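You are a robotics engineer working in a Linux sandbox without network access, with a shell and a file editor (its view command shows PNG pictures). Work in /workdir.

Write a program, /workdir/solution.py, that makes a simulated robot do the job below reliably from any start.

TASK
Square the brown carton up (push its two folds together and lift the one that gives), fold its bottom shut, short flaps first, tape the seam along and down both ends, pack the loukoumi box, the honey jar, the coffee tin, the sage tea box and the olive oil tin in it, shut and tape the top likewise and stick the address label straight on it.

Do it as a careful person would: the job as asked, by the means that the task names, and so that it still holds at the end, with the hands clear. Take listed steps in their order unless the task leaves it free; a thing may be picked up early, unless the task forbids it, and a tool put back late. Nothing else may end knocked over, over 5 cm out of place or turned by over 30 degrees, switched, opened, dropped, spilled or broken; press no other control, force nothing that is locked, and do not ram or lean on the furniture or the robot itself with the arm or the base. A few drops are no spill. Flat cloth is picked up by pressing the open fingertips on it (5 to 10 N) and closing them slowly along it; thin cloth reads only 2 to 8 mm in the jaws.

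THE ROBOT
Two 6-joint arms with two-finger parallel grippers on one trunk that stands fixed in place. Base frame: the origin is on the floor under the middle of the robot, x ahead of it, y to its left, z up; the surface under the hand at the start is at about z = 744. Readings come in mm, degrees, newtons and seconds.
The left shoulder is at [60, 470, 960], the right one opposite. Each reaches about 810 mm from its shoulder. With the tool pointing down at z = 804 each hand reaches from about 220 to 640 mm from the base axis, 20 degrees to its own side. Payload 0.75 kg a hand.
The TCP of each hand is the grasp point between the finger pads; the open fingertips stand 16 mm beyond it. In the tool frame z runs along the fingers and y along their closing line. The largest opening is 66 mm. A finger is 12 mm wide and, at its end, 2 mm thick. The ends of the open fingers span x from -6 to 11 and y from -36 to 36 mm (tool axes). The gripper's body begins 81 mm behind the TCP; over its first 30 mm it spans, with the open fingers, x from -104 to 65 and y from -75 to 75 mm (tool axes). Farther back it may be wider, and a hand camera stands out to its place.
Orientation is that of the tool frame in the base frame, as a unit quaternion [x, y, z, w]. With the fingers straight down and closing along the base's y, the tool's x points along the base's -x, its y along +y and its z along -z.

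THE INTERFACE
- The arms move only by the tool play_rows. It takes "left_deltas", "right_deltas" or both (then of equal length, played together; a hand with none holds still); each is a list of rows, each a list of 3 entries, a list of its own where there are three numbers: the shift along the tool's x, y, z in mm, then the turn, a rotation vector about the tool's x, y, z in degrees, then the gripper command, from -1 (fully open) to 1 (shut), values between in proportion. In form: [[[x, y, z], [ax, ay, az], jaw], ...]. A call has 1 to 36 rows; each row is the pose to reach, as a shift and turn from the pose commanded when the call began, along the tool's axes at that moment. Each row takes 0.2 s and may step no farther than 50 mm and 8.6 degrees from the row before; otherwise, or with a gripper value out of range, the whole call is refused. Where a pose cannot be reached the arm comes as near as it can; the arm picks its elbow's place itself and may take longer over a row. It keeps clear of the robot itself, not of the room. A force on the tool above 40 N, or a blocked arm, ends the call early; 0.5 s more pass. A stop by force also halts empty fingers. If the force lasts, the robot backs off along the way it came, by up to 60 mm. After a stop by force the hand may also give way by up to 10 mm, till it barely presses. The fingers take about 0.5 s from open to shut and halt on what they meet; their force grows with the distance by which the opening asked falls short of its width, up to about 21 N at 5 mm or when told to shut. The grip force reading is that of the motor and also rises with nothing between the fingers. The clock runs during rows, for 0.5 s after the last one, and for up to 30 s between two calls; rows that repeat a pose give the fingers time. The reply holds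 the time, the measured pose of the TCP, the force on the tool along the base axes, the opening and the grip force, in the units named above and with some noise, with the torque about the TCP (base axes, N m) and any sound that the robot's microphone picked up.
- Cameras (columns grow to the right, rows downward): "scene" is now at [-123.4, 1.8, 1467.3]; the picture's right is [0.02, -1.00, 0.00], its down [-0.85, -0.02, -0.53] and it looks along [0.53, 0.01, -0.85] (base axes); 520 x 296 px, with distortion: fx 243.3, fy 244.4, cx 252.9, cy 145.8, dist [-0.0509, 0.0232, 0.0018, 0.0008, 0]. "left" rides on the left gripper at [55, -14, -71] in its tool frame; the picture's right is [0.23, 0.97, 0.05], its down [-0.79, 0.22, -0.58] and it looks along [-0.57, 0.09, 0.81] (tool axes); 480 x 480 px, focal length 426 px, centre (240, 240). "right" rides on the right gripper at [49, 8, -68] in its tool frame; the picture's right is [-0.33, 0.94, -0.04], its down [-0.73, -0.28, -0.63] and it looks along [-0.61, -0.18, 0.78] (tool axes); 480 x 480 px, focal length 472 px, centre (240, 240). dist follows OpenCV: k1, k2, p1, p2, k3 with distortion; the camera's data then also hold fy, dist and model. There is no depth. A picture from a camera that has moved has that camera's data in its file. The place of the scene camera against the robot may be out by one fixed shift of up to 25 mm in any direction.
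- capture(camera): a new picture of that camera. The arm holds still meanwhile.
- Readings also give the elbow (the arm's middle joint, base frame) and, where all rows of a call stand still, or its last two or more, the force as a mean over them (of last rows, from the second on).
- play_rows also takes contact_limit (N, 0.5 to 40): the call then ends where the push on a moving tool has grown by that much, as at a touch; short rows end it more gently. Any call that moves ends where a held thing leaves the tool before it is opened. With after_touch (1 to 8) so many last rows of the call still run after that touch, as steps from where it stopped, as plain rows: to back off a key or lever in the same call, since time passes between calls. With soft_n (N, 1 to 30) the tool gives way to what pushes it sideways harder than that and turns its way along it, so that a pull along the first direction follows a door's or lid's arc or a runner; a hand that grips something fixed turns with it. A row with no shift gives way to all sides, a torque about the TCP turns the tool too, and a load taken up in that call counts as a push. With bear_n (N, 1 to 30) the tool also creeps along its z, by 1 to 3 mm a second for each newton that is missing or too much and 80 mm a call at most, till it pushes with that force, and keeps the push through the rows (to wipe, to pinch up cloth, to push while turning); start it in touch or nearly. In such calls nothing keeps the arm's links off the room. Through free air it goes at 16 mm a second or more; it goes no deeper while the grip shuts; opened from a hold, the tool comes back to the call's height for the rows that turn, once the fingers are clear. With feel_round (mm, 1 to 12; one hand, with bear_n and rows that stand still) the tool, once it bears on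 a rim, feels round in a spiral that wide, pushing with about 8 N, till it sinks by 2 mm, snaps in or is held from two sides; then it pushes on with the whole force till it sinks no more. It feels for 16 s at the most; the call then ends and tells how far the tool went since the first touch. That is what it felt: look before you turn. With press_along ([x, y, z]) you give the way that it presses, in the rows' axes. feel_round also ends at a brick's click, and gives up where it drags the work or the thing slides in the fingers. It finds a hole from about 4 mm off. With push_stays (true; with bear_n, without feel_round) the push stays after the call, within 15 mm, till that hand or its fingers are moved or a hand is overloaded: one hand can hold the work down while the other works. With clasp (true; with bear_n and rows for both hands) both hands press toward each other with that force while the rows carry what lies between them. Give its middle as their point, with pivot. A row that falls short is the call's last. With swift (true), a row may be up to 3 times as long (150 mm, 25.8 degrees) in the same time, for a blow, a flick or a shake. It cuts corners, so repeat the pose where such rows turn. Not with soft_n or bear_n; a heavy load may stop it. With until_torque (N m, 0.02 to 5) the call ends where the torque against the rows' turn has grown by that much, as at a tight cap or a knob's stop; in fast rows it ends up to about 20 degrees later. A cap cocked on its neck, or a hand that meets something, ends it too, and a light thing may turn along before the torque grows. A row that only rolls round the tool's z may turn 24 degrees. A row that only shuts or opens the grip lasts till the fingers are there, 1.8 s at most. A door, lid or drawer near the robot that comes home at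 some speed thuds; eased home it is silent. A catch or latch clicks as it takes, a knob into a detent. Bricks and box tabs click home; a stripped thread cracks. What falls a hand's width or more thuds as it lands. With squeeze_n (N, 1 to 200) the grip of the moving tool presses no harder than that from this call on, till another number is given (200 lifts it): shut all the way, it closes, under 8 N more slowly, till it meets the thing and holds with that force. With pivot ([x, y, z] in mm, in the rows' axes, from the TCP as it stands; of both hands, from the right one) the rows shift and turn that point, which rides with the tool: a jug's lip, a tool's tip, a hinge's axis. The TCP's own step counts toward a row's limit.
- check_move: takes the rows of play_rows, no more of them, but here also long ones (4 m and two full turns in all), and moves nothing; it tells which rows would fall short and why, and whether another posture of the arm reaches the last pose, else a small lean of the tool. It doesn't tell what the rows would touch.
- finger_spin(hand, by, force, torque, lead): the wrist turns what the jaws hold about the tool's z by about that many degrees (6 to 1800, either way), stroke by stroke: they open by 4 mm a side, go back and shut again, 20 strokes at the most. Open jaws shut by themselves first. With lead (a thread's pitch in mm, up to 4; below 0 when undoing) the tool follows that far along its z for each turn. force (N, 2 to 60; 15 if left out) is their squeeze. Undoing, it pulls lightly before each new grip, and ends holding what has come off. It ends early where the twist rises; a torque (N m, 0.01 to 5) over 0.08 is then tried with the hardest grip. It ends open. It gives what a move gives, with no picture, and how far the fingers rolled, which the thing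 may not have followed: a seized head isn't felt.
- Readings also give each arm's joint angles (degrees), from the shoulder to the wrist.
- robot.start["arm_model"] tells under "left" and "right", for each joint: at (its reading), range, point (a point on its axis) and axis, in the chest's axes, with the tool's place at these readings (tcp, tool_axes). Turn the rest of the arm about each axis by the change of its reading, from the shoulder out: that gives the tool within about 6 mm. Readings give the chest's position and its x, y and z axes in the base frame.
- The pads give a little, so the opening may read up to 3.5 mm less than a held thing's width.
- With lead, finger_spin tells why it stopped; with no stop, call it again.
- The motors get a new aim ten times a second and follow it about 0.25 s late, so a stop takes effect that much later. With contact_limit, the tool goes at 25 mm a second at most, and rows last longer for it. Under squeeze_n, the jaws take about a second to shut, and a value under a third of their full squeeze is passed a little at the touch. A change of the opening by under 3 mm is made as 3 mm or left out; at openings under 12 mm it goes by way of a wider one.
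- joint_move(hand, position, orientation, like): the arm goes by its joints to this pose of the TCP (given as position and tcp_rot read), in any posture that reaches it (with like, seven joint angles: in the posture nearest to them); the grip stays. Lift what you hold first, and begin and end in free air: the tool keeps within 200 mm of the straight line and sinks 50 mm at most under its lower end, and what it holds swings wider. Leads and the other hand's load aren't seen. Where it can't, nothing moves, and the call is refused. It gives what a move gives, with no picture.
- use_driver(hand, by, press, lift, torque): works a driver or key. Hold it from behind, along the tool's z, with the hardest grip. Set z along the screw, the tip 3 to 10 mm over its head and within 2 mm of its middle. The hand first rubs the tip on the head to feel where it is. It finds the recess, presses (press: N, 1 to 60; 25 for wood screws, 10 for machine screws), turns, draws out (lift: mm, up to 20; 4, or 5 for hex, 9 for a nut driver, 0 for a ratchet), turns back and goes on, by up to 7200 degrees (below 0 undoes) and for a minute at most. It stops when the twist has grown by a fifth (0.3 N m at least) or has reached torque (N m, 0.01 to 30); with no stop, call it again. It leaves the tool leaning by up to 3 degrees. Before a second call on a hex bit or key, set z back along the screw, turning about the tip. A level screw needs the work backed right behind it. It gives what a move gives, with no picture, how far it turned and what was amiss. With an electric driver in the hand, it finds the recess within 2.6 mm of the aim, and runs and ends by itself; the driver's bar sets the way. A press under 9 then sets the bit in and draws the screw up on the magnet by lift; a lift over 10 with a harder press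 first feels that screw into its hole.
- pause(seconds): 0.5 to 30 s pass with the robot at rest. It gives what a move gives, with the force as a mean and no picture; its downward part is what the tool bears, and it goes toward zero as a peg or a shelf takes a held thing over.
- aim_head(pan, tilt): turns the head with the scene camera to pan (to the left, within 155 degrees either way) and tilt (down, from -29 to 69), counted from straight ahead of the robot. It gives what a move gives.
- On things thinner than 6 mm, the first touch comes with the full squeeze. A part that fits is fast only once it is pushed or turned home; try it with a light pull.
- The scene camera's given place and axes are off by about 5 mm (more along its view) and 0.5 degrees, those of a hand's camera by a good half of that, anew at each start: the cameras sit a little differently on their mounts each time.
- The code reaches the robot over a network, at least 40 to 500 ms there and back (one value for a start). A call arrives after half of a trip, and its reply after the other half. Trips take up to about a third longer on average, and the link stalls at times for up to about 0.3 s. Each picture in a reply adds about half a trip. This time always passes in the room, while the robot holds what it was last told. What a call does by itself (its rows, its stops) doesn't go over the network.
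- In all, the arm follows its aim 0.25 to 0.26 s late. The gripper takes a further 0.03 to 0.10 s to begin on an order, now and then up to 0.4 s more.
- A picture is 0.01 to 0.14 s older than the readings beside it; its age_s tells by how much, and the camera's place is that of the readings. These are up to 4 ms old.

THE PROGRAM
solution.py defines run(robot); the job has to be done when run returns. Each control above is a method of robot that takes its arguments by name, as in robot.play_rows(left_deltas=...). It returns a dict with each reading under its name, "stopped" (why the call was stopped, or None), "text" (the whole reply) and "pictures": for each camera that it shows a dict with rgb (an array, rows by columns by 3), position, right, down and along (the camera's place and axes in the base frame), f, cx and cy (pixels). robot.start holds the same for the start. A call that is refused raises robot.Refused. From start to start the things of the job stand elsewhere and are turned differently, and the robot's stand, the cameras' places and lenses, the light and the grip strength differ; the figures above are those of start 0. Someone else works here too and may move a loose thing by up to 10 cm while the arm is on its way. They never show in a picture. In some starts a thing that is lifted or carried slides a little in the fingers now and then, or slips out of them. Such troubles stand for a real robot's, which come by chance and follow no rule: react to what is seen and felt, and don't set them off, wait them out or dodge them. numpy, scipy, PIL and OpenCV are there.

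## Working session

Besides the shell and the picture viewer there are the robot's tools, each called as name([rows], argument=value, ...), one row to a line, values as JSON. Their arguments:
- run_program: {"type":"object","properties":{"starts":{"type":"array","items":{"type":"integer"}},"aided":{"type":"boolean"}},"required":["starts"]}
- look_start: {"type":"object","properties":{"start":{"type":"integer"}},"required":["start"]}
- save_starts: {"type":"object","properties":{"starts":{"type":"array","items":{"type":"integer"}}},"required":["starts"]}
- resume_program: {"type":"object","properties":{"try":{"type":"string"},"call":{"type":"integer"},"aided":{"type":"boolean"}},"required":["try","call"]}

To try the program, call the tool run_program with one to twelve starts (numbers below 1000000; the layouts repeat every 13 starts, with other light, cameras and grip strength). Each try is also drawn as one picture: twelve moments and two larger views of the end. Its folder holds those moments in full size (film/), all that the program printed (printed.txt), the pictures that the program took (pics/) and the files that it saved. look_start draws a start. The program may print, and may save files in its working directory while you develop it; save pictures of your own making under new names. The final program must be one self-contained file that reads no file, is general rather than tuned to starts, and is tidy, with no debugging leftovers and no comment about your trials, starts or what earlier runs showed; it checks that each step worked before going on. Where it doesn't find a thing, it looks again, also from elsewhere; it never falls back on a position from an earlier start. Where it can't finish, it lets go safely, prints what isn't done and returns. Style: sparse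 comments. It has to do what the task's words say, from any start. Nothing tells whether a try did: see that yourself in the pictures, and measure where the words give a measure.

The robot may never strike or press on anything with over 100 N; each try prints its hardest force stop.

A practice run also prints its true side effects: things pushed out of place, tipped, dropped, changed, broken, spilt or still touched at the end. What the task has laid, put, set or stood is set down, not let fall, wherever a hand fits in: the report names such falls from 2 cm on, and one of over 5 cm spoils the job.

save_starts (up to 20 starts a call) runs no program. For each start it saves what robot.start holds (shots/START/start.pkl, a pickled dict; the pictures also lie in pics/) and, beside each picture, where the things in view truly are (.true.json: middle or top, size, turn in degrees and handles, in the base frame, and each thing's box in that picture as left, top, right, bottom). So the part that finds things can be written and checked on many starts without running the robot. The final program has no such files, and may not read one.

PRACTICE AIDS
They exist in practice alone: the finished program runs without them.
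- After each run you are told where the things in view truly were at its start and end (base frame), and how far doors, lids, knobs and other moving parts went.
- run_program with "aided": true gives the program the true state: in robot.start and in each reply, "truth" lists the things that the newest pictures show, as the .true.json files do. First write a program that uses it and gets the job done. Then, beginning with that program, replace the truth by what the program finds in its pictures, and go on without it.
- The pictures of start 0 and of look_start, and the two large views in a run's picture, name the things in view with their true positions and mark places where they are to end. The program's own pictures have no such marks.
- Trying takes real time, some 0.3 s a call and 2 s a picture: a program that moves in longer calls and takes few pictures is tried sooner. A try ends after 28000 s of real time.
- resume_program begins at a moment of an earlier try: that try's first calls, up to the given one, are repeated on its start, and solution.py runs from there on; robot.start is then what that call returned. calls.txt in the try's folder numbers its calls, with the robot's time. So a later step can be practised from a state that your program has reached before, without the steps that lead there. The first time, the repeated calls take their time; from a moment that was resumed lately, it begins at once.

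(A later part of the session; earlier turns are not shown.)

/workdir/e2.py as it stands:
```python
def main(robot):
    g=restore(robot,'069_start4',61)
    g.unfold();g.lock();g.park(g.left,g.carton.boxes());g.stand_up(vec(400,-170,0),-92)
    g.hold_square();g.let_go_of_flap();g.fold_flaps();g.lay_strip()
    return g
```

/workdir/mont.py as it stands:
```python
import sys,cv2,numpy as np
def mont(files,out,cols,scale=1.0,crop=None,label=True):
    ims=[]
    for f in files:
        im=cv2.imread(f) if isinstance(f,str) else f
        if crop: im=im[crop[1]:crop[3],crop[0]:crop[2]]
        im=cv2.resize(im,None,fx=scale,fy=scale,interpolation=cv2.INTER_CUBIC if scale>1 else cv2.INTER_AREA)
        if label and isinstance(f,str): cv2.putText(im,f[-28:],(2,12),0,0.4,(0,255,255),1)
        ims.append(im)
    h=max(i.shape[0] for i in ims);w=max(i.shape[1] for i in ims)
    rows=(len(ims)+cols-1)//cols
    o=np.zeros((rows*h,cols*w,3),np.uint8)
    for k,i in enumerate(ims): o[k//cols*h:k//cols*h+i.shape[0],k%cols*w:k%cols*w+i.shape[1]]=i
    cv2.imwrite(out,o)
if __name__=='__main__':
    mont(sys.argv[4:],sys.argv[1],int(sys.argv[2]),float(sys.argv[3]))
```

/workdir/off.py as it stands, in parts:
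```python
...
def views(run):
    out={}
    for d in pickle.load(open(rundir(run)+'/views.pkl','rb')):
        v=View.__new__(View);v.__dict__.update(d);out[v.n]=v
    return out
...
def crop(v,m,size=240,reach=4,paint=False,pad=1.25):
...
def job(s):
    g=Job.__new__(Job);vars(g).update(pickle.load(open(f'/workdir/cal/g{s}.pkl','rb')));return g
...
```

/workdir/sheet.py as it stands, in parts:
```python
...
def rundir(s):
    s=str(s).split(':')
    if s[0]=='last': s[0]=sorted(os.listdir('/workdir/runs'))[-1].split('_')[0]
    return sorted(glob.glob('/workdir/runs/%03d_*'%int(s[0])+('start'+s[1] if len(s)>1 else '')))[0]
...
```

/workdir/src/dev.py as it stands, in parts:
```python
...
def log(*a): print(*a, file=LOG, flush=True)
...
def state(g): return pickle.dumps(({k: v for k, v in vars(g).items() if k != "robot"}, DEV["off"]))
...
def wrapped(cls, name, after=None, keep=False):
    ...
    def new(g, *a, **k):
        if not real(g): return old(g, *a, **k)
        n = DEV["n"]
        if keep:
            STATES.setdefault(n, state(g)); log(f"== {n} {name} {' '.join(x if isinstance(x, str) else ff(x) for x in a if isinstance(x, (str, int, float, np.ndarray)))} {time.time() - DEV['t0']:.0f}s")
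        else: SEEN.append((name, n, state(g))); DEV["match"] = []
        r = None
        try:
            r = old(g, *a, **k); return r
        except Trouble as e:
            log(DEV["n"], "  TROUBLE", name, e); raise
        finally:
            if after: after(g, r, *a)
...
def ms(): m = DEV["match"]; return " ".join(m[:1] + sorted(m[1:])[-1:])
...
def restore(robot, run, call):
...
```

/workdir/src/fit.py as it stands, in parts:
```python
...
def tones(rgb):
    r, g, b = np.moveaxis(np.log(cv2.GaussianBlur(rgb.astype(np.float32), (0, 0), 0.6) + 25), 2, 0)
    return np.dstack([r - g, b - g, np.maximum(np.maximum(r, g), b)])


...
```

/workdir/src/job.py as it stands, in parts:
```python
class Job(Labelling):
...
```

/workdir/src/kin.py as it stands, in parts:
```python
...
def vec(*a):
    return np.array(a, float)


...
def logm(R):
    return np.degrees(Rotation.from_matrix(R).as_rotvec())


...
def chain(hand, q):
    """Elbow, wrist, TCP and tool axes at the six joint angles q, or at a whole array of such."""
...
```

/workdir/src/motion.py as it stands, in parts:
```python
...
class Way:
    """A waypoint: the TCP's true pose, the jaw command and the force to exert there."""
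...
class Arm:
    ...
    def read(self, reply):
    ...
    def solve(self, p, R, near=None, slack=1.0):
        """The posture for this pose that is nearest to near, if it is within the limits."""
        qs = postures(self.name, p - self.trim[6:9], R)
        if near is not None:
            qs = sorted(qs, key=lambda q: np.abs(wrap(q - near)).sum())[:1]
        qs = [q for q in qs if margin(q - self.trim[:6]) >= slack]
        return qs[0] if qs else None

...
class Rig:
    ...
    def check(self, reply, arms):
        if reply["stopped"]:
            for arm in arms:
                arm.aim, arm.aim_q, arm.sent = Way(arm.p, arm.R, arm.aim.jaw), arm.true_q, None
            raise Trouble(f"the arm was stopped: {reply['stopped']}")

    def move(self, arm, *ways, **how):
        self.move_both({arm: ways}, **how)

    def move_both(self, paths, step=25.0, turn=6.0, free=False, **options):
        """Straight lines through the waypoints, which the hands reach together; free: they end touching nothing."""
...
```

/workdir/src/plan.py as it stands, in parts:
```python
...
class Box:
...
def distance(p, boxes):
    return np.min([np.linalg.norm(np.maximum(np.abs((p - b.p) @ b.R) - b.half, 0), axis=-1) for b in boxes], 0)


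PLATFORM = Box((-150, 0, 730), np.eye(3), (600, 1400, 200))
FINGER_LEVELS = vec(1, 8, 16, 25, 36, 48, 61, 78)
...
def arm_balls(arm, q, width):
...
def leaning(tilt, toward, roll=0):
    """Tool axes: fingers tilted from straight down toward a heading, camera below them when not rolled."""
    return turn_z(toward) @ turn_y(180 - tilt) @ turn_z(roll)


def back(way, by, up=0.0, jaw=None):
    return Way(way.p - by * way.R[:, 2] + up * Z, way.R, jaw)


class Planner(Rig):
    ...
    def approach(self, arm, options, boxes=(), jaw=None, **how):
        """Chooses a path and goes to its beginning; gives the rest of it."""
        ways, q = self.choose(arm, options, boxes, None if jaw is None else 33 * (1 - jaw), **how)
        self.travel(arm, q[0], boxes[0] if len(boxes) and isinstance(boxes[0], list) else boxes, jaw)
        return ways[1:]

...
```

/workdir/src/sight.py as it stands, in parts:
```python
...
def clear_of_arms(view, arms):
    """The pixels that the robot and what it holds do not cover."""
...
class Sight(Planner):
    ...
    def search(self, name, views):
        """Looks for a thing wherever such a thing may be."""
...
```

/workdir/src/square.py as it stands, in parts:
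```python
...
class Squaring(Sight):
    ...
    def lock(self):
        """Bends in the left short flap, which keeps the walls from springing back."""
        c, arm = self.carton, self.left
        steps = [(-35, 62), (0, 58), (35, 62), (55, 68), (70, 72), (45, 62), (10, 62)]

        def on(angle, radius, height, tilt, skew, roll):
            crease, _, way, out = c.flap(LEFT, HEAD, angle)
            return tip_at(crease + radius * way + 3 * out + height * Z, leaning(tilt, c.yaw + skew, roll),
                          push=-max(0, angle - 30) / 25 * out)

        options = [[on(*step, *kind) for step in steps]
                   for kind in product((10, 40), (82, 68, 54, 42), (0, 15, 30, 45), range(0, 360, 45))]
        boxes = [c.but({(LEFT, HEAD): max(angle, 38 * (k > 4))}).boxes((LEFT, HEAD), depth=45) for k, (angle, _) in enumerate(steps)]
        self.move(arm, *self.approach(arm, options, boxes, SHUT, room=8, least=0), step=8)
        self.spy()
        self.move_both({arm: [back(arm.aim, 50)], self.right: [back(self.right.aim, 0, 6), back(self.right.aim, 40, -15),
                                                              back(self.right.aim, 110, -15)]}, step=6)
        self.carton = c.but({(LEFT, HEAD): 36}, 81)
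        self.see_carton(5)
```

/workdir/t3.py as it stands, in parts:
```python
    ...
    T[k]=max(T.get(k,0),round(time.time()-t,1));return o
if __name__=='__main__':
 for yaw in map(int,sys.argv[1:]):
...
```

resume_program(try="069_start4", call=61, aided=true)

```text
start 4: the program ran to its end; ended at 199 s after 24 calls; force stops 1, the hardest at 50 N; side effects: none; picture: runs/079_start4/film.png
truly, at the start (base frame, mm): brown carton middle [390.0, -136.0, 732.0], turned -97.0 degrees; loukoumi box middle [420.0, 97.0, 747.0], turned -3.0 degrees; brown carton inside top [346.0, -131.0, 814.0], turned -97.0 degrees; honey jar middle [545.0, 193.0, 764.0], turned -148.0 degrees; coffee tin middle [626.0, 147.0, 769.0], turned 13.0 degrees; sage tea box middle [335.0, 221.0, 766.0], turned -85.0 degrees; olive oil tin middle [404.0, 190.0, 769.0], turned 115.0 degrees; address label middle [553.0, 41.0, 806.0], turned -103.0 degrees; brown carton left bottom flap middle [308.0, -86.0, 739.0], turned to 0.0 degrees (shut 90.0, open 0.0); brown carton front bottom flap middle [299.0, -126.0, 732.0], turned to 0.0 degrees (shut 90.0, open 0.0); brown carton left wall middle [395.0, -96.0, 739.0], turned to 2.0 degrees (shut 90.0, open 0.0); label feeder middle [578.0, 36.0, 768.0], turned -103.0 degrees; brown carton back bottom flap middle [281.0, -284.0, 742.0], turned to 0.0 degrees (shut 90.0, open 0.0); brown carton left top flap middle [482.0, -107.0, 739.0], turned to 0.0 degrees (shut 90.0, open 0.0); brown carton back wall middle [372.0, -295.0, 742.0], turned to 178.0 degrees (shut 90.0, open 0.0); brown carton front top flap middle [481.0, -147.0, 732.0], turned to 0.0 degrees (shut 90.0, open 0.0)
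truly, at the end (base frame, mm): brown carton middle [377.0, -177.0, 734.0], turned -98.0 degrees; loukoumi box middle [420.0, 97.0, 747.0], turned -3.0 degrees; honey jar middle [545.0, 193.0, 764.0], turned -148.0 degrees; coffee tin middle [626.0, 147.0, 769.0], turned 13.0 degrees; sage tea box middle [335.0, 221.0, 766.0], turned -85.0 degrees; olive oil tin middle [404.0, 190.0, 769.0], turned 115.0 degrees; address label middle [553.0, 41.0, 806.0], turned -103.0 degrees; brown carton right wall middle [358.0, -297.0, 816.0], turned to 90.5 degrees (shut 90.0, open 0.0); brown carton right bottom flap middle [272.0, -285.0, 813.0], turned to 0.2 degrees (shut 90.0, open 0.0); brown carton back wall middle [372.0, -175.0, 897.0], turned to 89.5 degrees (shut 90.0, open 0.0); brown carton back bottom flap middle [281.0, -163.0, 895.0], turned to -1.1 degrees (shut 90.0, open 0.0); brown carton right top flap middle [445.0, -308.0, 818.0], turned to -0.0 degrees (shut 90.0, open 0.0); brown carton back top flap middle [462.0, -187.0, 900.0], turned to 0.0 degrees (shut 90.0, open 0.0); brown carton front bottom flap middle [286.0, -165.0, 732.0], turned to 1.9 degrees (shut 90.0, open 0.0); brown carton left bottom flap middle [307.0, -66.0, 813.0], turned to 31.9 degrees (shut 90.0, open 0.0); brown carton left wall middle [390.0, -55.0, 816.0], turned to 90.5 degrees (shut 90.0, open 0.0)
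truly, parts that move: brown carton left bottom flap turns from 90 (shut) to 0 (open) degrees: 0 at the start, 0 to 31.9 on the way, 31.9 at the end; brown carton front bottom flap turns from 90 (shut) to 0 (open) degrees: 0 at the start, -2.8 to 3.6 on the way, 1.9 at the end; brown carton left wall turns from 90 (shut) to 0 (open) degrees: 2 at the start, 2 to 94.6 on the way, 90.5 at the end; brown carton back bottom flap turns from 90 (shut) to 0 (open) degrees: 0 at the start, -1.3 to 0 on the way, -1.1 at the end; brown carton left top flap turns from 90 (shut) to 0 (open) degrees: 0 at the start, 0 to 0 on the way, 0 at the end; brown carton back wall turns from 90 (shut) to 0 (open) degrees: 178 at the start, 85.4 to 178 on the way, 89.5 at the end; brown carton front top flap turns from 90 (shut) to 0 (open) degrees: 0 at the start, 0 to 1 on the way, 1 at the end; brown carton right top flap turns from 90 (shut) to 0 (open) degrees: -0 at the start, -0 to -0 on the way, -0 at the end
```

```bash
cd /workdir && ./lc
```

```text
== 61 unfold 0s
 C 69 (389 -198 787) y-96 t0 o39 H[1 -1 1 -3] 0.89/228 err (0 -2 0) y0.0 o0 H[1 -1 1 -3]
 spy 71 (389 -197 821) y-97 t2 o95 H[0 0 0 0] tips -116 -24 -85 | 123 -25 74 F -7 13 5 | -8 -6 21
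 spy 73 (389 -195 817) y-97 t0 o94 H[0 0 0 0] tips -161 -28 -5 | 125 -25 74 F 9 -10 -7 | -5 -2 18
 C 76 (388 -196 816) y-97 t0 o94 H[1 1 0 1] 0.78/320 err (-1 0 0) y-0.3 o0 H[1 1 0 1]
== 76 lock 30s
 spy 79 (391 -196 816) y-97 t0 o94 H[0 0 -1 32] tips -114 -112 11 | 124 -25 74 F 3 -8 -10 | -4 -2 18
 C 83 (391 -183 816) y-98 t0 o81 H[-1 0 -1 28] 0.46/425 0.80/367 err (-1 0 -2) y-0.5 o-0 H[2 0 0 -4]
== 84 stand_up 400 -170 0 -92 48s
85 !! stopped in row 7 (right hand): the force on the tool passed its limit at 50 N (the readings are from after the stop); the commanded pose is now the measured one 
85 TROUBLE stand_up the arm was stopped: stopped in row 7 (right hand): the force on the tool passed its limit at 50 N (the readings are from after the stop); the command
FAIL run > main > new > stand_up > approach > dev_travel > travel > dev_play > play > dev_check > check <run_path>.Trouble: the arm was stopped: stopped in row 7 (right h
```

```bash
cd /workdir && ./lg | sed -n '/^80 r/,$p' | grep -v pic | cut -c1-150; cat off.py | head -70; cat dry.py
```

```text
80 r p [346 -327 909] e [6.4 63.2 -68 ] [-0.1 0.1 0.5] q [6 -3 133 43 53 -20] F [0 1 -7] w 15.5
 C 83 (391 -183 816) y-98 t0 o81 H[-1 0 -1 28] 0.46/425 0.80/367 err (-1 0 -2) y-0.5 o-0 H[2 0 0 -4]
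 chose l 0 of 1 score -1.5 gap 200.6 tilt 0 toward -180 [-2 -17 112 0 85 -2]
84 l p [334 475 1040] e [3.9 -4.7 -0.2] [0 -0.5 -0.3] q [-1 -17 112 2 84 -5] F [0 -1 -6] w 0.0
== 84 stand_up 400 -170 0 -92 48s
 chose r 5 of 48 score -5.6 gap 13.8 tilt 10 toward 96 [29 27 55 9 94 -58]
85 !! stopped in row 7 (right hand): the force on the tool passed its limit at 50 N (the readings are from after the stop); the commanded pose is now 
85 r p [317 -290 901] e [96.6 -102.1 -65.1] [77.9 87.8 -65 ] q [20 -1 127 27 57 -5] F [0 -1 3] w 66.0
85 TROUBLE stand_up the arm was stopped: stopped in row 7 (right hand): the force on the tool passed its limit at 50 N (the readings are from after th
FAIL run > main > new > stand_up > approach > dev_travel > travel > dev_play > play > dev_check > check <run_path>.Trouble: the arm was stopped: stopp
import pickle,sys,os,glob
from sheet import rundir
from mont import mont
for f in ('kin','calib','motion','plan','carton','fit','sight','square','turn','pack','shut','tape','label','job'): exec(open(f'/workdir/src/{f}.py').read())
np.set_printoptions(precision=1,suppress=True,linewidth=190)
def views(run):
    out={}
    for d in pickle.load(open(rundir(run)+'/views.pkl','rb')):
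        v=View.__new__(View);v.__dict__.update(d);out[v.n]=v
    return out
def ortho(v,o,e1,e2,r1,r2,s=3,grid=20):
    A,B=np.meshgrid(np.arange(r1[0],r1[1],1/s),np.arange(r2[1],r2[0],-1/s))
    u=v.project(o+A.reshape(-1,1)*e1+B.reshape(-1,1)*e2).astype(np.float32).reshape(*A.shape,2)
    im=cv2.remap(v.rgb[:,:,::-1],u,None,cv2.INTER_CUBIC);im=(255*(im/255.)**.7).astype(np.uint8);g=im.copy()
    for k in range(-1000,1000,grid):
        x=int((k-r1[0])*s);y=int((r2[1]-k)*s)
        cv2.line(g,(x,0),(x,9999),(0,255,0),1);cv2.line(g,(0,y),(9999,y),(0,255,0),1)
    im=cv2.addWeighted(im,.75,g,.25,0)
    for k in range(-1000,1000,grid):
        cv2.putText(im,str(k),(int((k-r1[0])*s),10),0,.35,(0,255,255));cv2.putText(im,str(k),(0,int((r2[1]-k)*s)),0,.35,(0,255,255))
    return im
import json
def shot(st):
    S=pickle.load(open(f'/workdir/shots/{st}/start.pkl','rb'));TR={}
    for f in glob.glob(f'/workdir/shots/{st}/pics/*.true.json'):
        d=json.load(open(f))
        for t in (d if isinstance(d,list) else d['things']): TR[t['name']]=t
    return S,TR
def cal(s):
    d=pickle.load(open(f'/workdir/cal/{s}.pkl','rb'));V=[]
    for k in d['V']:
        v=View.__new__(View);v.__dict__.update(k);v.told=(v.p,v.R);v.maps={};V.append(v)
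    d['V']=V;return d
def crop(v,m,size=240,reach=4,paint=False,pad=1.25):
    P=m.points(m.x);W,n=outline(v,m.shape(m.x))
    if len(n)<8: return None
    u=W@v.project(P);c=(u.min(0)+u.max(0))/2;w=np.ptp(u,axis=0).max()*pad+10;k=size/w
    A=np.array([[k,0,size/2-k*c[0]],[0,k,size/2-k*c[1]]])
    src=(255*(v.rgb[:,:,::-1]/255.)**.75).astype(np.uint8) if not paint else np.dstack([(painted(v,m.paints)*255).astype(np.uint8)]*3)
    src=src.copy();src[~v.free]=src[~v.free]//2+np.uint8([60,0,60])
    im=cv2.warpAffine(src,A,(size,size),flags=cv2.INTER_CUBIC)
    for p in u: cv2.circle(im,tuple((p*k+A[:,2]).round().astype(int)),1,(0,255,0),-1)
    for p in edges(v,m,reach)[2]: cv2.circle(im,tuple((p*k+A[:,2]).round().astype(int)),0,(0,0,255),-1)
    cv2.putText(im,str(getattr(v,'n',''))+(v.hand or 's')[0],(2,12),0,.45,(0,255,255));return im
class NoRobot:
    class Refused(Exception): pass
    def __init__(s,st): s.start=shot(st)[0]
def stock(s,cls=None):
    d=cal(s);V=d['V'];g=(cls or Sight)(NoRobot(s));g.table=744.;g.cameras=Cameras(d['trims'],d['cov']);return (g,V,d['TR'],*g.take_stock(V))
def job(s):
    g=Job.__new__(Job);vars(g).update(pickle.load(open(f'/workdir/cal/g{s}.pkl','rb')));return g
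def why(g):
    """explain failures of choose"""
    old=Planner.choose
    def new(s,arm,options,boxes=(),width=None,*a,**k):
        try: return old(s,arm,options,boxes,width,*a,**k)
        except Trouble as e:
            p,R=np.array([[w.p for w in o] for o in options]),np.array([[w.R for w in o] for o in options]);q=postures(arm.name,p-arm.trim[6:9],R);q=q.reshape(-1,*q.shape[2:])
            m=margin(q-arm.trim[:6]).min(-1);ok=(m>2.5)&(np.abs(q[...,4]).min(-1)>8)&(np.abs(np.diff(q,axis=1)).max((1,2),initial=0)<75)
            if not ok.any(): print(sys._getframe(2).f_code.co_name,'limits',q[m.argmax()].round());raise
            best=None
            for qq in q[ok][:60]:
                worst=[]
                for i,x in enumerate(qq):
                    c,r,l=arm_balls(arm,x,arm.width if width is None else width)
                    bs=boxes[i] if len(boxes) and isinstance(boxes[0],list) else boxes
                    for n,b in [('platform',PLATFORM)]+[(n,b) for n,v in s.room.items() for b in v]+list(enumerate(bs)):
                        d=np.where(l>b.touch,distance(c,[b])-r,999);worst.append((round(d.min()),i,str(n),int(d.argmin())))
                    d=np.where(l>30,c[:,2]-r-s.table,999);worst.append((round(d.min()),i,'table',int(d.argmin())))
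                best=max(best or min(worst),min(worst))
"""dry.py START | RUN[:start] CALL : kinematic dry run of solution.py"""
import sys,os,pickle,json,glob,runpy,copy
from off import *
class Fake:
    class Refused(Exception): pass
    def __init__(s):
        s.start=S;s.s={k:v for k,v in S.items() if k not in('pictures','truth')};s.s['text']='time';s.s['stopped']=None;s.t=0
    def put(s,h,p,R,near=None):
        near=np.delete(near or s.s[h+'_joint angles'],2)
        q=sorted(postures(h,p,R),key=lambda q:np.abs(wrap(q-near)).sum())[0]
        s.s[h+'_joint angles']=np.insert(q,2,0).tolist();s.s[h+'_position']=p.tolist();s.s[h+'_tcp_rot']=Rotation.from_matrix(R).as_quat().tolist()
    def joint_move(s,hand,position,orientation,like):
        s.put(hand,vec(*position),Rotation.from_quat(orientation).as_matrix(),like);return dict(s.s)
    def play_rows(s,**k):
        for h in SIDE:
            p,R=vec(*s.s[h+'_position']),Rotation.from_quat(s.s[h+'_tcp_rot']).as_matrix();pd,pr=np.zeros(3),np.eye(3)
            for d,r,j in k.get(h+'_deltas',[]):
                if norm(d-pd)>50 or norm(logm(pr.T@expm(r)))>8.6: raise s.Refused(f'row too long {h} {norm(d-pd):.0f} {norm(logm(pr.T@expm(r))):.1f} row {k[h+"_deltas"].index([d,r,j])}')
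                pd,pr=vec(*d),expm(r);s.put(h,p+R@pd,R@pr);s.s[h+'_grip_width']=33*(1-j)
        return dict(s.s)
    def capture(s,camera): return dict(pictures=S['pictures'],truth=S['truth'])
    def aim_head(s,**k): return dict(s.s)
    pause=aim_head
for st in sys.argv[1:]:
    S=shot(int(st))[0];S['truth']=[];os.environ['ST']=st
    os.makedirs('/tmp/dry'+st,exist_ok=True);os.chdir('/tmp/dry'+st)
    G={'__name__':'sol'};exec(compile(open('/workdir/solution.py').read(),'/workdir/solution.py','exec'),G);G['run'](Fake())
    print(st,open('log.txt').read().strip().split(chr(10))[-1],flush=True)
```

```bash
cd /workdir && tail -9 runs/079_start4/calls.txt | cut -c1-400; python3 - <<'E'
import pickle,numpy as np
from off import *
R=pickle.load(open('runs/079_start4/rec.pkl','rb'))
r=[r for r in R if r['n']==80][0]
print({k:v for k,v in r['r'].items()})
print(len(r['kw']['right_deltas']),np.array([d[0]+d[1] for d in r['kw']['right_deltas']])[::4], np.array([d[0]+d[1] for d in r['kw']['left_deltas']])[::4])
E
```

```text
77 182.3 s play_rows
78 187.9 s play_rows
79 188.0 s capture
80 190.5 s play_rows
81 190.6 s capture
82 190.8 s capture
83 190.9 s capture
84 196.7 s play_rows
85 199.0 s play_rows
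{'stopped': None, 'time_s': 190.5, 'left_position': [286.3, -6.5, 837.8], 'left_tcp_rot': [0.626, 0.416, -0.087, 0.654], 'left_ft_force': [5.9, -9.4, -10.7], 'left_moment': [0.1, -0.06, -0.04], 'left_grip_width': 0.0, 'left_gripper_force': 24.4, 'left_joint angles': [65.0, 40.3, 0.0, 122.2, 1.1, -65.1, -49.1], 'left_elbow': [161.1, 252.8, 1150.0], 'left hand out of reach, approached as far as the arm can': "row 9 (row 9: the arm would meet the robot's body; short by 5.0 mm and 0.0 degrees)", 'right_position': [337.8, -328.2, 905.1], 'right_tcp_rot': [0.008, 0.957, 0.291, 0.01], 'right_ft_force': [0.1, 1.4, -7.3], 'right_moment': [-0.01, -0.21, -0.13], 'right_grip_width': 15.5, 'right_gripper_force': 0.0, 'right_joint angles': [6.3, -2.9, 0.0, 132.7, 43.4, 53.4, -20.4], 'right_elbow': [103.8, -465.0, 1263.1], "left joints allow a turn about the tool's z of": [40.0, 0.0], "right joints allow a turn about the tool's z of": [190.0, -150.0], 'chest position': [-0.1, 0.1, 959.9], 'chest axes': [[1.0, 0.0, 0.0], [0.0, 1.0, 0.0], [0.0, 0.0, 1.0]], 'head pan, tilt': [-9.0, 49.9], 'pictures': {}}
26 [[  -0.4    1.7   -2.6   -0.1   -0.2   -0.3]
 [  -2.9    7.4  -11.1   -0.4   -1.2   -0.9]
 [  -6.1   12.3  -17.7   -0.9   -2.1   -1.1]
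 [  -4.7    0.8  -35.9   -0.7   -2.1   -1.4]
 [  -3.    -2.9  -57.8   -0.5   -2.1   -0.6]
 [  -1.4   -4.1  -81.1   -0.3   -2.1   -0.5]
 [   0.2   -5.1 -104.3   -0.2   -2.1   -0.3]] [[  0.2  -0.   -5.6   0.    0.    0. ]
 [  1.1  -0.  -28.1   0.    0.1   0.1]
 [  2.    0.  -50.5   0.1   0.2   0.2]
 [  2.    0.  -50.5   0.1   0.2   0.2]
 [  2.    0.  -50.5   0.1   0.2   0.2]
 [  2.    0.  -50.5   0.1   0.2   0.2]
 [  2.    0.  -50.5   0.1   0.2   0.2]]
```

```bash
cd /workdir && python3 - <<'E'
import pickle,numpy as np,glob,collections
from off import *
K=collections.Counter()
for f in sorted(glob.glob('runs/*/rec.pkl')):
    try: R=pickle.load(open(f,'rb'))
    except Exception as e: continue
    for i,r in enumerate(R):
        if not isinstance(r,dict) or 'r' not in r: continue
        for k,v in r['r'].items():
            K[k]+=1
            if 'reach' in k: print(f[5:16],r.get('n'),k[:5],[ (x[0],len(y)) for x,y in r['kw'].items() if 'delt' in x],round(r['r']['time_s']-R[i-1]['r']['time_s'],1),v[:150])
print([k for k in K if not k.startswith(('left_','right_'))])
g=job(4);q=np.array([65.0, 40.3,122.2, 1.1, -65.1, -49.1]);c,r,l=arm_balls(g.left,q,0);c=c-g.left.trim[6:9]
d=distance(c,[PLATFORM])-r
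for i in np.argsort(d)[:5]: print(i,c[i],r[i],d[i])
E
```

```text
079_start4/ 80 left  [('l', 26), ('r', 26)] 2.6 row 9 (row 9: the arm would meet the robot's body; short by 5.0 mm and 0.0 degrees)
['stopped', 'text', 'time_s', "left joints allow a turn about the tool's z of", "right joints allow a turn about the tool's z of", 'chest position', 'chest axes', 'head pan, tilt', 'truth', 'pictures', 'taken', 'stops so far', 'stopped in row 3 (right hand)', 'stopped in row 3 (left hand)', 'stopped in row 5 (right hand)', 'stopped in row 4 (right hand)', 'stopped in row 16 (right hand)', 'stopped in row 1 (right hand)', 'heard', 'stopped in row 12 (right hand)', 'stopped in row 20 (left hand)', 'stopped in row 11 (right hand)', 'stopped in row 18 (right hand)', 'stopped in row 23 (right hand)', 'stopped in row 13 (right hand)', 'stopped in row 13 (left hand)', 'left hand out of reach, approached as far as the arm can', 'stopped in row 7 (right hand)']
51 [199.5 170.9 863.9] 30.0 29.955650402302943
50 [219.  130.8 858.1] 36.0 38.525974561742956
32 [203.3  52.7 809.5] 14.0 39.28723673825425
54 [194.9 180.7 898.2] 30.0 51.658109536780614
38 [216.1  60.8 796.4] 14.0 52.06017287473446
```

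```bash
cd /workdir && cat > e3.py <<'E'
def main(robot):
    g=restore(robot,'069_start4',61);out=[]
    for arm in g.arms:
        for tilt,tow,roll,z,y in [(82,-68,0,838,0),(82,-68,90,838,0),(82,-40,180,850,0),(82,-20,90,870,50),(80,10,90,900,170),(82,-88,0,800,100),(60,-60,0,800,100),(45,-30,180,780,200),(25,-90,0,760,100),(25,-90,90,760,300),(0,0,0,760,200),(0,0,180,760,200),(0,-90,0,760,500),(45,0,0,770,600),(35,-90,-90,760,430)]:
            R=leaning(tilt,tow*arm.side,roll);p=vec(440,y*arm.side,z)
            try: g.approach(arm,[[Way(vec(420,p[1],1000),R),Way(p-100*X+30*Z,R)]],least=-999,room=-999,mate=False)
            except Trouble as e: log('no',e);continue
            p0,R0=arm.sent
            P=[p-8*k*X for k in range(36)]
            r=robot.check_move(**{arm.name+'_deltas':[[(R0.T@(k-p0)).tolist(),logm(R0.T@R).tolist(),-1] for k in P]})
            out.append((arm.name,P,R,arm.q,r.get('text')))
    pickle.dump(out,open('probe.pkl','wb'))
    return g
E
./mk e3.py
```

```text
(no output)
```

resume_program(try="069_start4", call=61, aided=true)

```text
start 4: the program ran to its end; ended at 288 s after 55 calls; force stops 0; side effects: none; picture: runs/080_start4/film.png
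truly, at the start (base frame, mm): brown carton middle [390.0, -136.0, 732.0], turned -97.0 degrees; loukoumi box middle [420.0, 97.0, 747.0], turned -3.0 degrees; brown carton inside top [346.0, -131.0, 814.0], turned -97.0 degrees; honey jar middle [545.0, 193.0, 764.0], turned -148.0 degrees; coffee tin middle [626.0, 147.0, 769.0], turned 13.0 degrees; sage tea box middle [335.0, 221.0, 766.0], turned -85.0 degrees; olive oil tin middle [404.0, 190.0, 769.0], turned 115.0 degrees; address label middle [553.0, 41.0, 806.0], turned -103.0 degrees; brown carton left bottom flap middle [308.0, -86.0, 739.0], turned to 0.0 degrees (shut 90.0, open 0.0); brown carton front bottom flap middle [299.0, -126.0, 732.0], turned to 0.0 degrees (shut 90.0, open 0.0); brown carton left wall middle [395.0, -96.0, 739.0], turned to 2.0 degrees (shut 90.0, open 0.0); label feeder middle [578.0, 36.0, 768.0], turned -103.0 degrees; brown carton back bottom flap middle [281.0, -284.0, 742.0], turned to 0.0 degrees (shut 90.0, open 0.0); brown carton left top flap middle [482.0, -107.0, 739.0], turned to 0.0 degrees (shut 90.0, open 0.0); brown carton back wall middle [372.0, -295.0, 742.0], turned to 178.0 degrees (shut 90.0, open 0.0); brown carton front top flap middle [481.0, -147.0, 732.0], turned to 0.0 degrees (shut 90.0, open 0.0)
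truly, at the end (base frame, mm): loukoumi box middle [420.0, 97.0, 747.0], turned -3.0 degrees; brown carton inside top [346.0, -131.0, 814.0], turned -97.0 degrees; honey jar middle [545.0, 193.0, 764.0], turned -148.0 degrees; coffee tin middle [626.0, 147.0, 769.0], turned 13.0 degrees; sage tea box middle [335.0, 221.0, 766.0], turned -85.0 degrees; olive oil tin middle [404.0, 190.0, 769.0], turned 115.0 degrees; address label middle [553.0, 41.0, 806.0], turned -103.0 degrees; brown carton right wall middle [367.0, -335.0, 735.0], turned to 2.0 degrees (shut 90.0, open 0.0); red tape gun middle [400.0, -601.0, 759.0], turned 10.0 degrees; brown carton back top flap middle [462.0, -306.0, 742.0], turned to 0.0 degrees (shut 90.0, open 0.0); brown carton back wall middle [372.0, -295.0, 742.0], turned to 178.0 degrees (shut 90.0, open 0.0); brown carton back bottom flap middle [281.0, -284.0, 742.0], turned to 0.0 degrees (shut 90.0, open 0.0); notched rail middle [520.0, 684.0, 763.0], turned -6.0 degrees; notched rail middle [524.0, 719.0, 763.0], turned -6.0 degrees; slotted rack middle [524.0, 719.0, 740.0], turned -6.0 degrees; wind shield middle [527.0, 754.0, 777.0], turned -6.0 degrees
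truly, parts that move: brown carton left bottom flap turns from 90 (shut) to 0 (open) degrees: 0 at the start, 0 to 0 on the way, 0 at the end; brown carton front bottom flap turns from 90 (shut) to 0 (open) degrees: 0 at the start, 0 to 0 on the way, 0 at the end; brown carton left wall turns from 90 (shut) to 0 (open) degrees: 2 at the start, 2 to 2 on the way, 2 at the end; brown carton back bottom flap turns from 90 (shut) to 0 (open) degrees: 0 at the start, 0 to 0 on the way, 0 at the end; brown carton left top flap turns from 90 (shut) to 0 (open) degrees: 0 at the start, 0 to 0 on the way, 0 at the end; brown carton back wall turns from 90 (shut) to 0 (open) degrees: 178 at the start, 178 to 178 on the way, 178 at the end; brown carton front top flap turns from 90 (shut) to 0 (open) degrees: 0 at the start, 0 to 0 on the way, 0 at the end; brown carton right top flap turns from 90 (shut) to 0 (open) degrees: -0 at the start, -0 to -0 on the way, -0 at the end
```

```bash
cd /workdir && ./lc | tail -5; python3 - <<'E'
from off import *
O=pickle.load(open(rundir('last')+'/probe.pkl','rb'));print(len(O));print(O[0][-1][:700])
E
```

```text
no no room for the left hand (-inf mm)
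no no room for the right hand (-inf mm)
no no room for the right hand (-inf mm)
no no room for the right hand (-inf mm)
== 92 end 77s
24
left hand would fall short: row 21, 22, 23, 24, 25, 26, 27, 28, 29, 30, 31, 32, 33, 34, 35, 36 (row 21: the arm would meet the robot's body; short by 3.0 mm and 0.0 degrees; no clear posture reaches the last pose from here)
```

```bash
cd /workdir && python3 - <<'E'
from off import *
O=pickle.load(open(rundir('last')+'/probe.pkl','rb'));g=job(4)
for n,P,R,q0,t in O:
    m=re.search(r"\(row (\d+): (.*?); short by ([\d.]+)",t)
    if not m: print(n,t[:80]);continue
    arm=getattr(g,n);arm.trim*=0
    p=P[int(m[1])-1]+float(m[3])*X;q=arm.solve(p,R,q0,-99)
    c,r,l=arm_balls(arm,q,66);d=distance(c,[PLATFORM])-r;i=d.argmin()
    print(n[0],m[1],m[2][-14:],p.round(),'z',R[:,2].round(1),'ball',i,c[i].round(),r[i],'d %.0f'%d[i],'wrist',chain(n,q)[1].round())
E
```

```text
l 21 e robot's body [283.   0. 838.] z [ 0.4 -0.9 -0.1] ball 38 [193.  57. 840.] 14.0 d 30 wrist [209. 184. 866.]
l 16 e robot's body [326.   0. 838.] z [ 0.4 -0.9 -0.1] ball 44 [200.  70. 845.] 17.0 d 35 wrist [252. 184. 866.]
l 19 e robot's body [304.   0. 850.] z [ 0.8 -0.6 -0.1] ball 51 [152. 127. 878.] 30.0 d 18 wrist [152. 127. 878.]
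l 21 e robot's body [287.  50. 870.] z [ 0.9 -0.3 -0.1] ball 50 [143. 102. 892.] 36.0 d 26 wrist [101. 118. 898.]
left every row is in reach
l 25 e robot's body [257. 100. 800.] z [ 0.  -1.  -0.1] ball 38 [192. 184. 802.] 14.0 d 28 wrist [250. 298. 828.]
l 25 e robot's body [253. 100. 760.] z [ 0.  -0.4 -0.9] ball 38 [191. 145. 834.] 14.0 d 27 wrist [253. 185. 941.]
l 30 e robot's body [218. 300. 760.] z [ 0.  -0.4 -0.9] ball 44 [127. 355. 858.] 17.0 d 11 wrist [218. 385. 941.]
l 27 e robot's body [236. 200. 760.] z [ 0.  0. -1.] ball 52 [177. 181. 845.] 15.0 d 16 wrist [236. 200. 960.]
l 31 e robot's body [205. 200. 760.] z [ 0.  0. -1.] ball 44 [114. 209. 872.] 17.0 d 25 wrist [205. 200. 960.]
l 25 e robot's body [253. 500. 760.] z [ 0. -0. -1.] ball 32 [191. 490. 846.] 14.0 d 30 wrist [253. 500. 960.]
l 27 e robot's body [242. 430. 760.] z [ 0.  -0.6 -0.8] ball 52 [183. 463. 840.] 15.0 d 20 wrist [242. 545. 924.]
r 22 e robot's body [283.   0. 838.] z [ 0.4  0.9 -0.1] ball 43 [193. -57. 840.] 14.0 d 30 wrist [ 209. -184.  866.]
r 27 e robot's body [242.   0. 838.] z [ 0.4  0.9 -0.1] ball 50 [ 185. -142.  860.] 36.0 d 9 wrist [ 168. -184.  866.]
r 19 e robot's body [303.   0. 850.] z [ 0.8  0.6 -0.1] ball 51 [ 151. -127.  878.] 30.0 d 18 wrist [ 151. -127.  878.]
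r 21 e robot's body [284. -50. 870.] z [ 0.9  0.3 -0.1] ball 50 [ 140. -102.  892.] 36.0 d 26 wrist [  98. -118.  898.]
right every row is in reach
r 25 e robot's body [ 256. -100.  800.] z [ 0.   1.  -0.1] ball 43 [ 191. -184.  802.] 14.0 d 27 wrist [ 249. -298.  828.]
r 25 e robot's body [ 253. -100.  760.] z [ 0.   0.4 -0.9] ball 43 [ 191. -145.  834.] 14.0 d 27 wrist [ 253. -185.  941.]
r 27 e robot's body [ 238. -300.  760.] z [ 0.   0.4 -0.9] ball 52 [ 183. -320.  835.] 15.0 d 19 wrist [ 238. -385.  941.]
r 27 e robot's body [ 236. -200.  760.] z [ 0.  0. -1.] ball 52 [ 181. -186.  836.] 15.0 d 17 wrist [ 236. -200.  960.]
r 31 e robot's body [ 205. -200.  760.] z [ 0.  0. -1.] ball 44 [ 114. -191.  872.] 17.0 d 25 wrist [ 205. -200.  960.]
r 25 e robot's body [ 253. -500.  760.] z [ 0.  0. -1.] ball 37 [ 191. -490.  846.] 14.0 d 30 wrist [ 253. -500.  960.]
r 21 e robot's body [ 286. -430.  760.] z [ 0.   0.6 -0.8] ball 45 [ 195. -502.  847.] 17.0 d 31 wrist [ 286. -545.  924.]
```

```bash
cd /workdir && python3 - <<'E'
s=open('src/plan.py').read()
s=s.replace("PLATFORM = Box((-150, 0, 730), np.eye(3), (600, 1400, 200))","PLATFORM = Box((-150, 0, 730), np.eye(3), (670, 1470, 266))    # with the margin that the robot keeps from it")
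open('src/plan.py','w').write(s)
s=open('src/motion.py').read()
s=s.replace('''        if reply["stopped"]:
            for arm in arms:''','''        why = reply["stopped"] or next((key for key in reply if "out of reach" in key), None)
        if why:
            for arm in arms:''').replace('''f"the arm was stopped: {reply['stopped']}"''','''f"the arm was stopped: {why}"''')
open('src/motion.py','w').write(s)
s=open('src/square.py').read()
s=s.replace("(45, 62), (10, 62)]","(45, 62), (10, 62), (-35, 62)]")
s=s.replace('''        self.move_both({arm: [back(arm.aim, 50)], self.right: [back(self.right.aim, 0, 6), back(self.right.aim, 40, -15),
                                                              back(self.right.aim, 110, -15)]}, step=6)
''','''        self.move(self.right, *[back(self.right.aim, by, up) for by, up in ((0, 6), (40, -15), (110, -15))], step=6)
''').replace("(55, 68), (70, 72)","(58, 68), (78, 72)")
open('src/square.py','w').write(s)
E
./mk e2.py && python3 dry.py 4
```

```text
4 FAIL run > main > new > stand_up > approach > dev_choose > choose sol.Trouble: no room for the right hand (-14 mm)
```

resume_program(try="069_start4", call=61, aided=true)

```text
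start 4: the program ran to its end; ended at 203 s after 23 calls; force stops 0; side effects: none; picture: runs/081_start4/film.png
truly, at the start (base frame, mm): brown carton middle [390.0, -136.0, 732.0], turned -97.0 degrees; loukoumi box middle [420.0, 97.0, 747.0], turned -3.0 degrees; brown carton inside top [346.0, -131.0, 814.0], turned -97.0 degrees; honey jar middle [545.0, 193.0, 764.0], turned -148.0 degrees; coffee tin middle [626.0, 147.0, 769.0], turned 13.0 degrees; sage tea box middle [335.0, 221.0, 766.0], turned -85.0 degrees; olive oil tin middle [404.0, 190.0, 769.0], turned 115.0 degrees; address label middle [553.0, 41.0, 806.0], turned -103.0 degrees; brown carton left bottom flap middle [308.0, -86.0, 739.0], turned to 0.0 degrees (shut 90.0, open 0.0); brown carton front bottom flap middle [299.0, -126.0, 732.0], turned to 0.0 degrees (shut 90.0, open 0.0); brown carton left wall middle [395.0, -96.0, 739.0], turned to 2.0 degrees (shut 90.0, open 0.0); label feeder middle [578.0, 36.0, 768.0], turned -103.0 degrees; brown carton back bottom flap middle [281.0, -284.0, 742.0], turned to 0.0 degrees (shut 90.0, open 0.0); brown carton left top flap middle [482.0, -107.0, 739.0], turned to 0.0 degrees (shut 90.0, open 0.0); brown carton back wall middle [372.0, -295.0, 742.0], turned to 178.0 degrees (shut 90.0, open 0.0); brown carton front top flap middle [481.0, -147.0, 732.0], turned to 0.0 degrees (shut 90.0, open 0.0)
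truly, at the end (base frame, mm): brown carton middle [388.0, -187.0, 734.0], turned -99.0 degrees; loukoumi box middle [420.0, 97.0, 747.0], turned -3.0 degrees; honey jar middle [545.0, 193.0, 764.0], turned -148.0 degrees; coffee tin middle [626.0, 147.0, 769.0], turned 13.0 degrees; sage tea box middle [335.0, 221.0, 766.0], turned -85.0 degrees; olive oil tin middle [404.0, 190.0, 769.0], turned 115.0 degrees; address label middle [553.0, 41.0, 806.0], turned -103.0 degrees; brown carton right wall middle [368.0, -320.0, 815.0], turned to 80.9 degrees (shut 90.0, open 0.0); brown carton right bottom flap middle [281.0, -306.0, 816.0], turned to -0.0 degrees (shut 90.0, open 0.0); brown carton back wall middle [387.0, -212.0, 896.0], turned to 99.1 degrees (shut 90.0, open 0.0); brown carton right top flap middle [454.0, -334.0, 813.0], turned to -0.0 degrees (shut 90.0, open 0.0); brown carton back bottom flap middle [296.0, -197.0, 898.0], turned to -1.2 degrees (shut 90.0, open 0.0); brown carton back top flap middle [477.0, -227.0, 894.0], turned to 0.0 degrees (shut 90.0, open 0.0); red tape gun middle [400.0, -601.0, 759.0], turned 10.0 degrees; brown carton front bottom flap middle [298.0, -172.0, 734.0], turned to -3.1 degrees (shut 90.0, open 0.0); brown carton front top flap middle [478.0, -201.0, 733.0], turned to 0.2 degrees (shut 90.0, open 0.0)
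truly, parts that move: brown carton left bottom flap turns from 90 (shut) to 0 (open) degrees: 0 at the start, 0 to 32.3 on the way, 32.2 at the end; brown carton front bottom flap turns from 90 (shut) to 0 (open) degrees: 0 at the start, -3.1 to 0 on the way, -3.1 at the end; brown carton left wall turns from 90 (shut) to 0 (open) degrees: 2 at the start, 2 to 94.7 on the way, 80.9 at the end; brown carton back bottom flap turns from 90 (shut) to 0 (open) degrees: 0 at the start, -1.3 to 0 on the way, -1.2 at the end; brown carton left top flap turns from 90 (shut) to 0 (open) degrees: 0 at the start, 0 to 0 on the way, 0 at the end; brown carton back wall turns from 90 (shut) to 0 (open) degrees: 178 at the start, 85.3 to 178 on the way, 99.1 at the end; brown carton front top flap turns from 90 (shut) to 0 (open) degrees: 0 at the start, 0 to 0.2 on the way, 0.2 at the end; brown carton right top flap turns from 90 (shut) to 0 (open) degrees: -0 at the start, -0 to -0 on the way, -0 at the end
```

```bash
cd /workdir && ./lc
```

```text
== 61 unfold 0s
 C 69 (389 -198 787) y-96 t0 o39 H[1 -1 1 -3] 0.89/226 err (0 -2 0) y0.0 o0 H[1 -1 1 -3]
 spy 71 (389 -197 820) y-96 t2 o95 H[0 0 0 0] tips -116 -24 -85 | 123 -25 74 F -8 13 5 | -5 -5 21
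 spy 73 (389 -196 817) y-97 t0 o94 H[0 0 0 0] tips -161 -29 -6 | 124 -25 74 F 8 -8 -7 | -4 -2 17
 C 76 (388 -196 816) y-97 t0 o94 H[1 0 0 3] 0.75/334 err (-1 0 0) y-0.2 o0 H[1 0 0 3]
== 76 lock 31s
 spy 79 (393 -197 816) y-98 t0 o93 H[0 0 -1 32] tips -158 -104 10 | 125 -25 74 F 4 -6 -10 | -3 -2 17
 C 83 (384 -195 815) y-100 t0 o80 H[7 3 -3 39] 0.73/339 err (-8 1 -2) y-1.2 o-1 H[10 3 -2 7]
== 84 stand_up 400 -170 0 -92 54s
84 TROUBLE stand_up no room for the right hand (-14 mm)
FAIL run > main > new > stand_up > approach > dev_choose > choose <run_path>.Trouble: no room for the right hand (-14 mm)
```

```bash
cd /workdir && cat > sc.py <<'E'
"""sc.py RUN n : replays the see_* call that ended at call n and draws the fit"""
from off import *
import off
def replay(run,n,draw=True):
    V=views(run);S=[s for s in pickle.load(open(rundir(run)+'/seen.pkl','rb')) if s[1]<n][-1]
    g=Job.__new__(Job);d,o=pickle.loads(S[2]);vars(g).update(d);todo=[V[k] for k in sorted(V) if k>S[1]]
    def look(arm=None):
        v=[v for v in todo if v.hand==(arm and arm.name)][0];v.tones=tones(v.rgb)-g.blue[v.hand];v.free=clear_of_arms(v,g.arms);v.maps={};return v
    g.look=look;F=[];old=off.fit
    def f(ms,vs,*a,**k): old(ms,vs,*a,**k);F.append((ms[0],vs))
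    off.fit=f
    try: getattr(g,S[0])(*pickle.loads(S[3]) if len(S)>3 else ())
    except Trouble as e: print(e)
    off.fit=old
    m,vs=max(F,key=lambda f:f[0].match)
    if draw: print(['%.2f'%f[0].match for f in F],m.x)
    return g,[i for i in (crop(v,m,400,paint=p) for p in (0,1)[:1+('P' in os.environ)] for v in vs) if i is not None] if draw else m
if __name__=='__main__':
    mont(sum((replay(sys.argv[1],int(n))[1] for n in sys.argv[2:]),[]),'v/a.png',3,1)
E
python3 - <<'E'
s=open('/workdir/src/dev.py').read()
s=s.replace("SEEN.append((name, n, state(g)))","SEEN.append((name, n, state(g), pickle.dumps(a)))")
open('/workdir/src/dev.py','w').write(s)
E
P=1 python3 sc.py 81 83
```

```text
['0.73'] [-1.7 20.4 -3.4  0.  79.8  6.7  3.1 -3.1 39.3]
```

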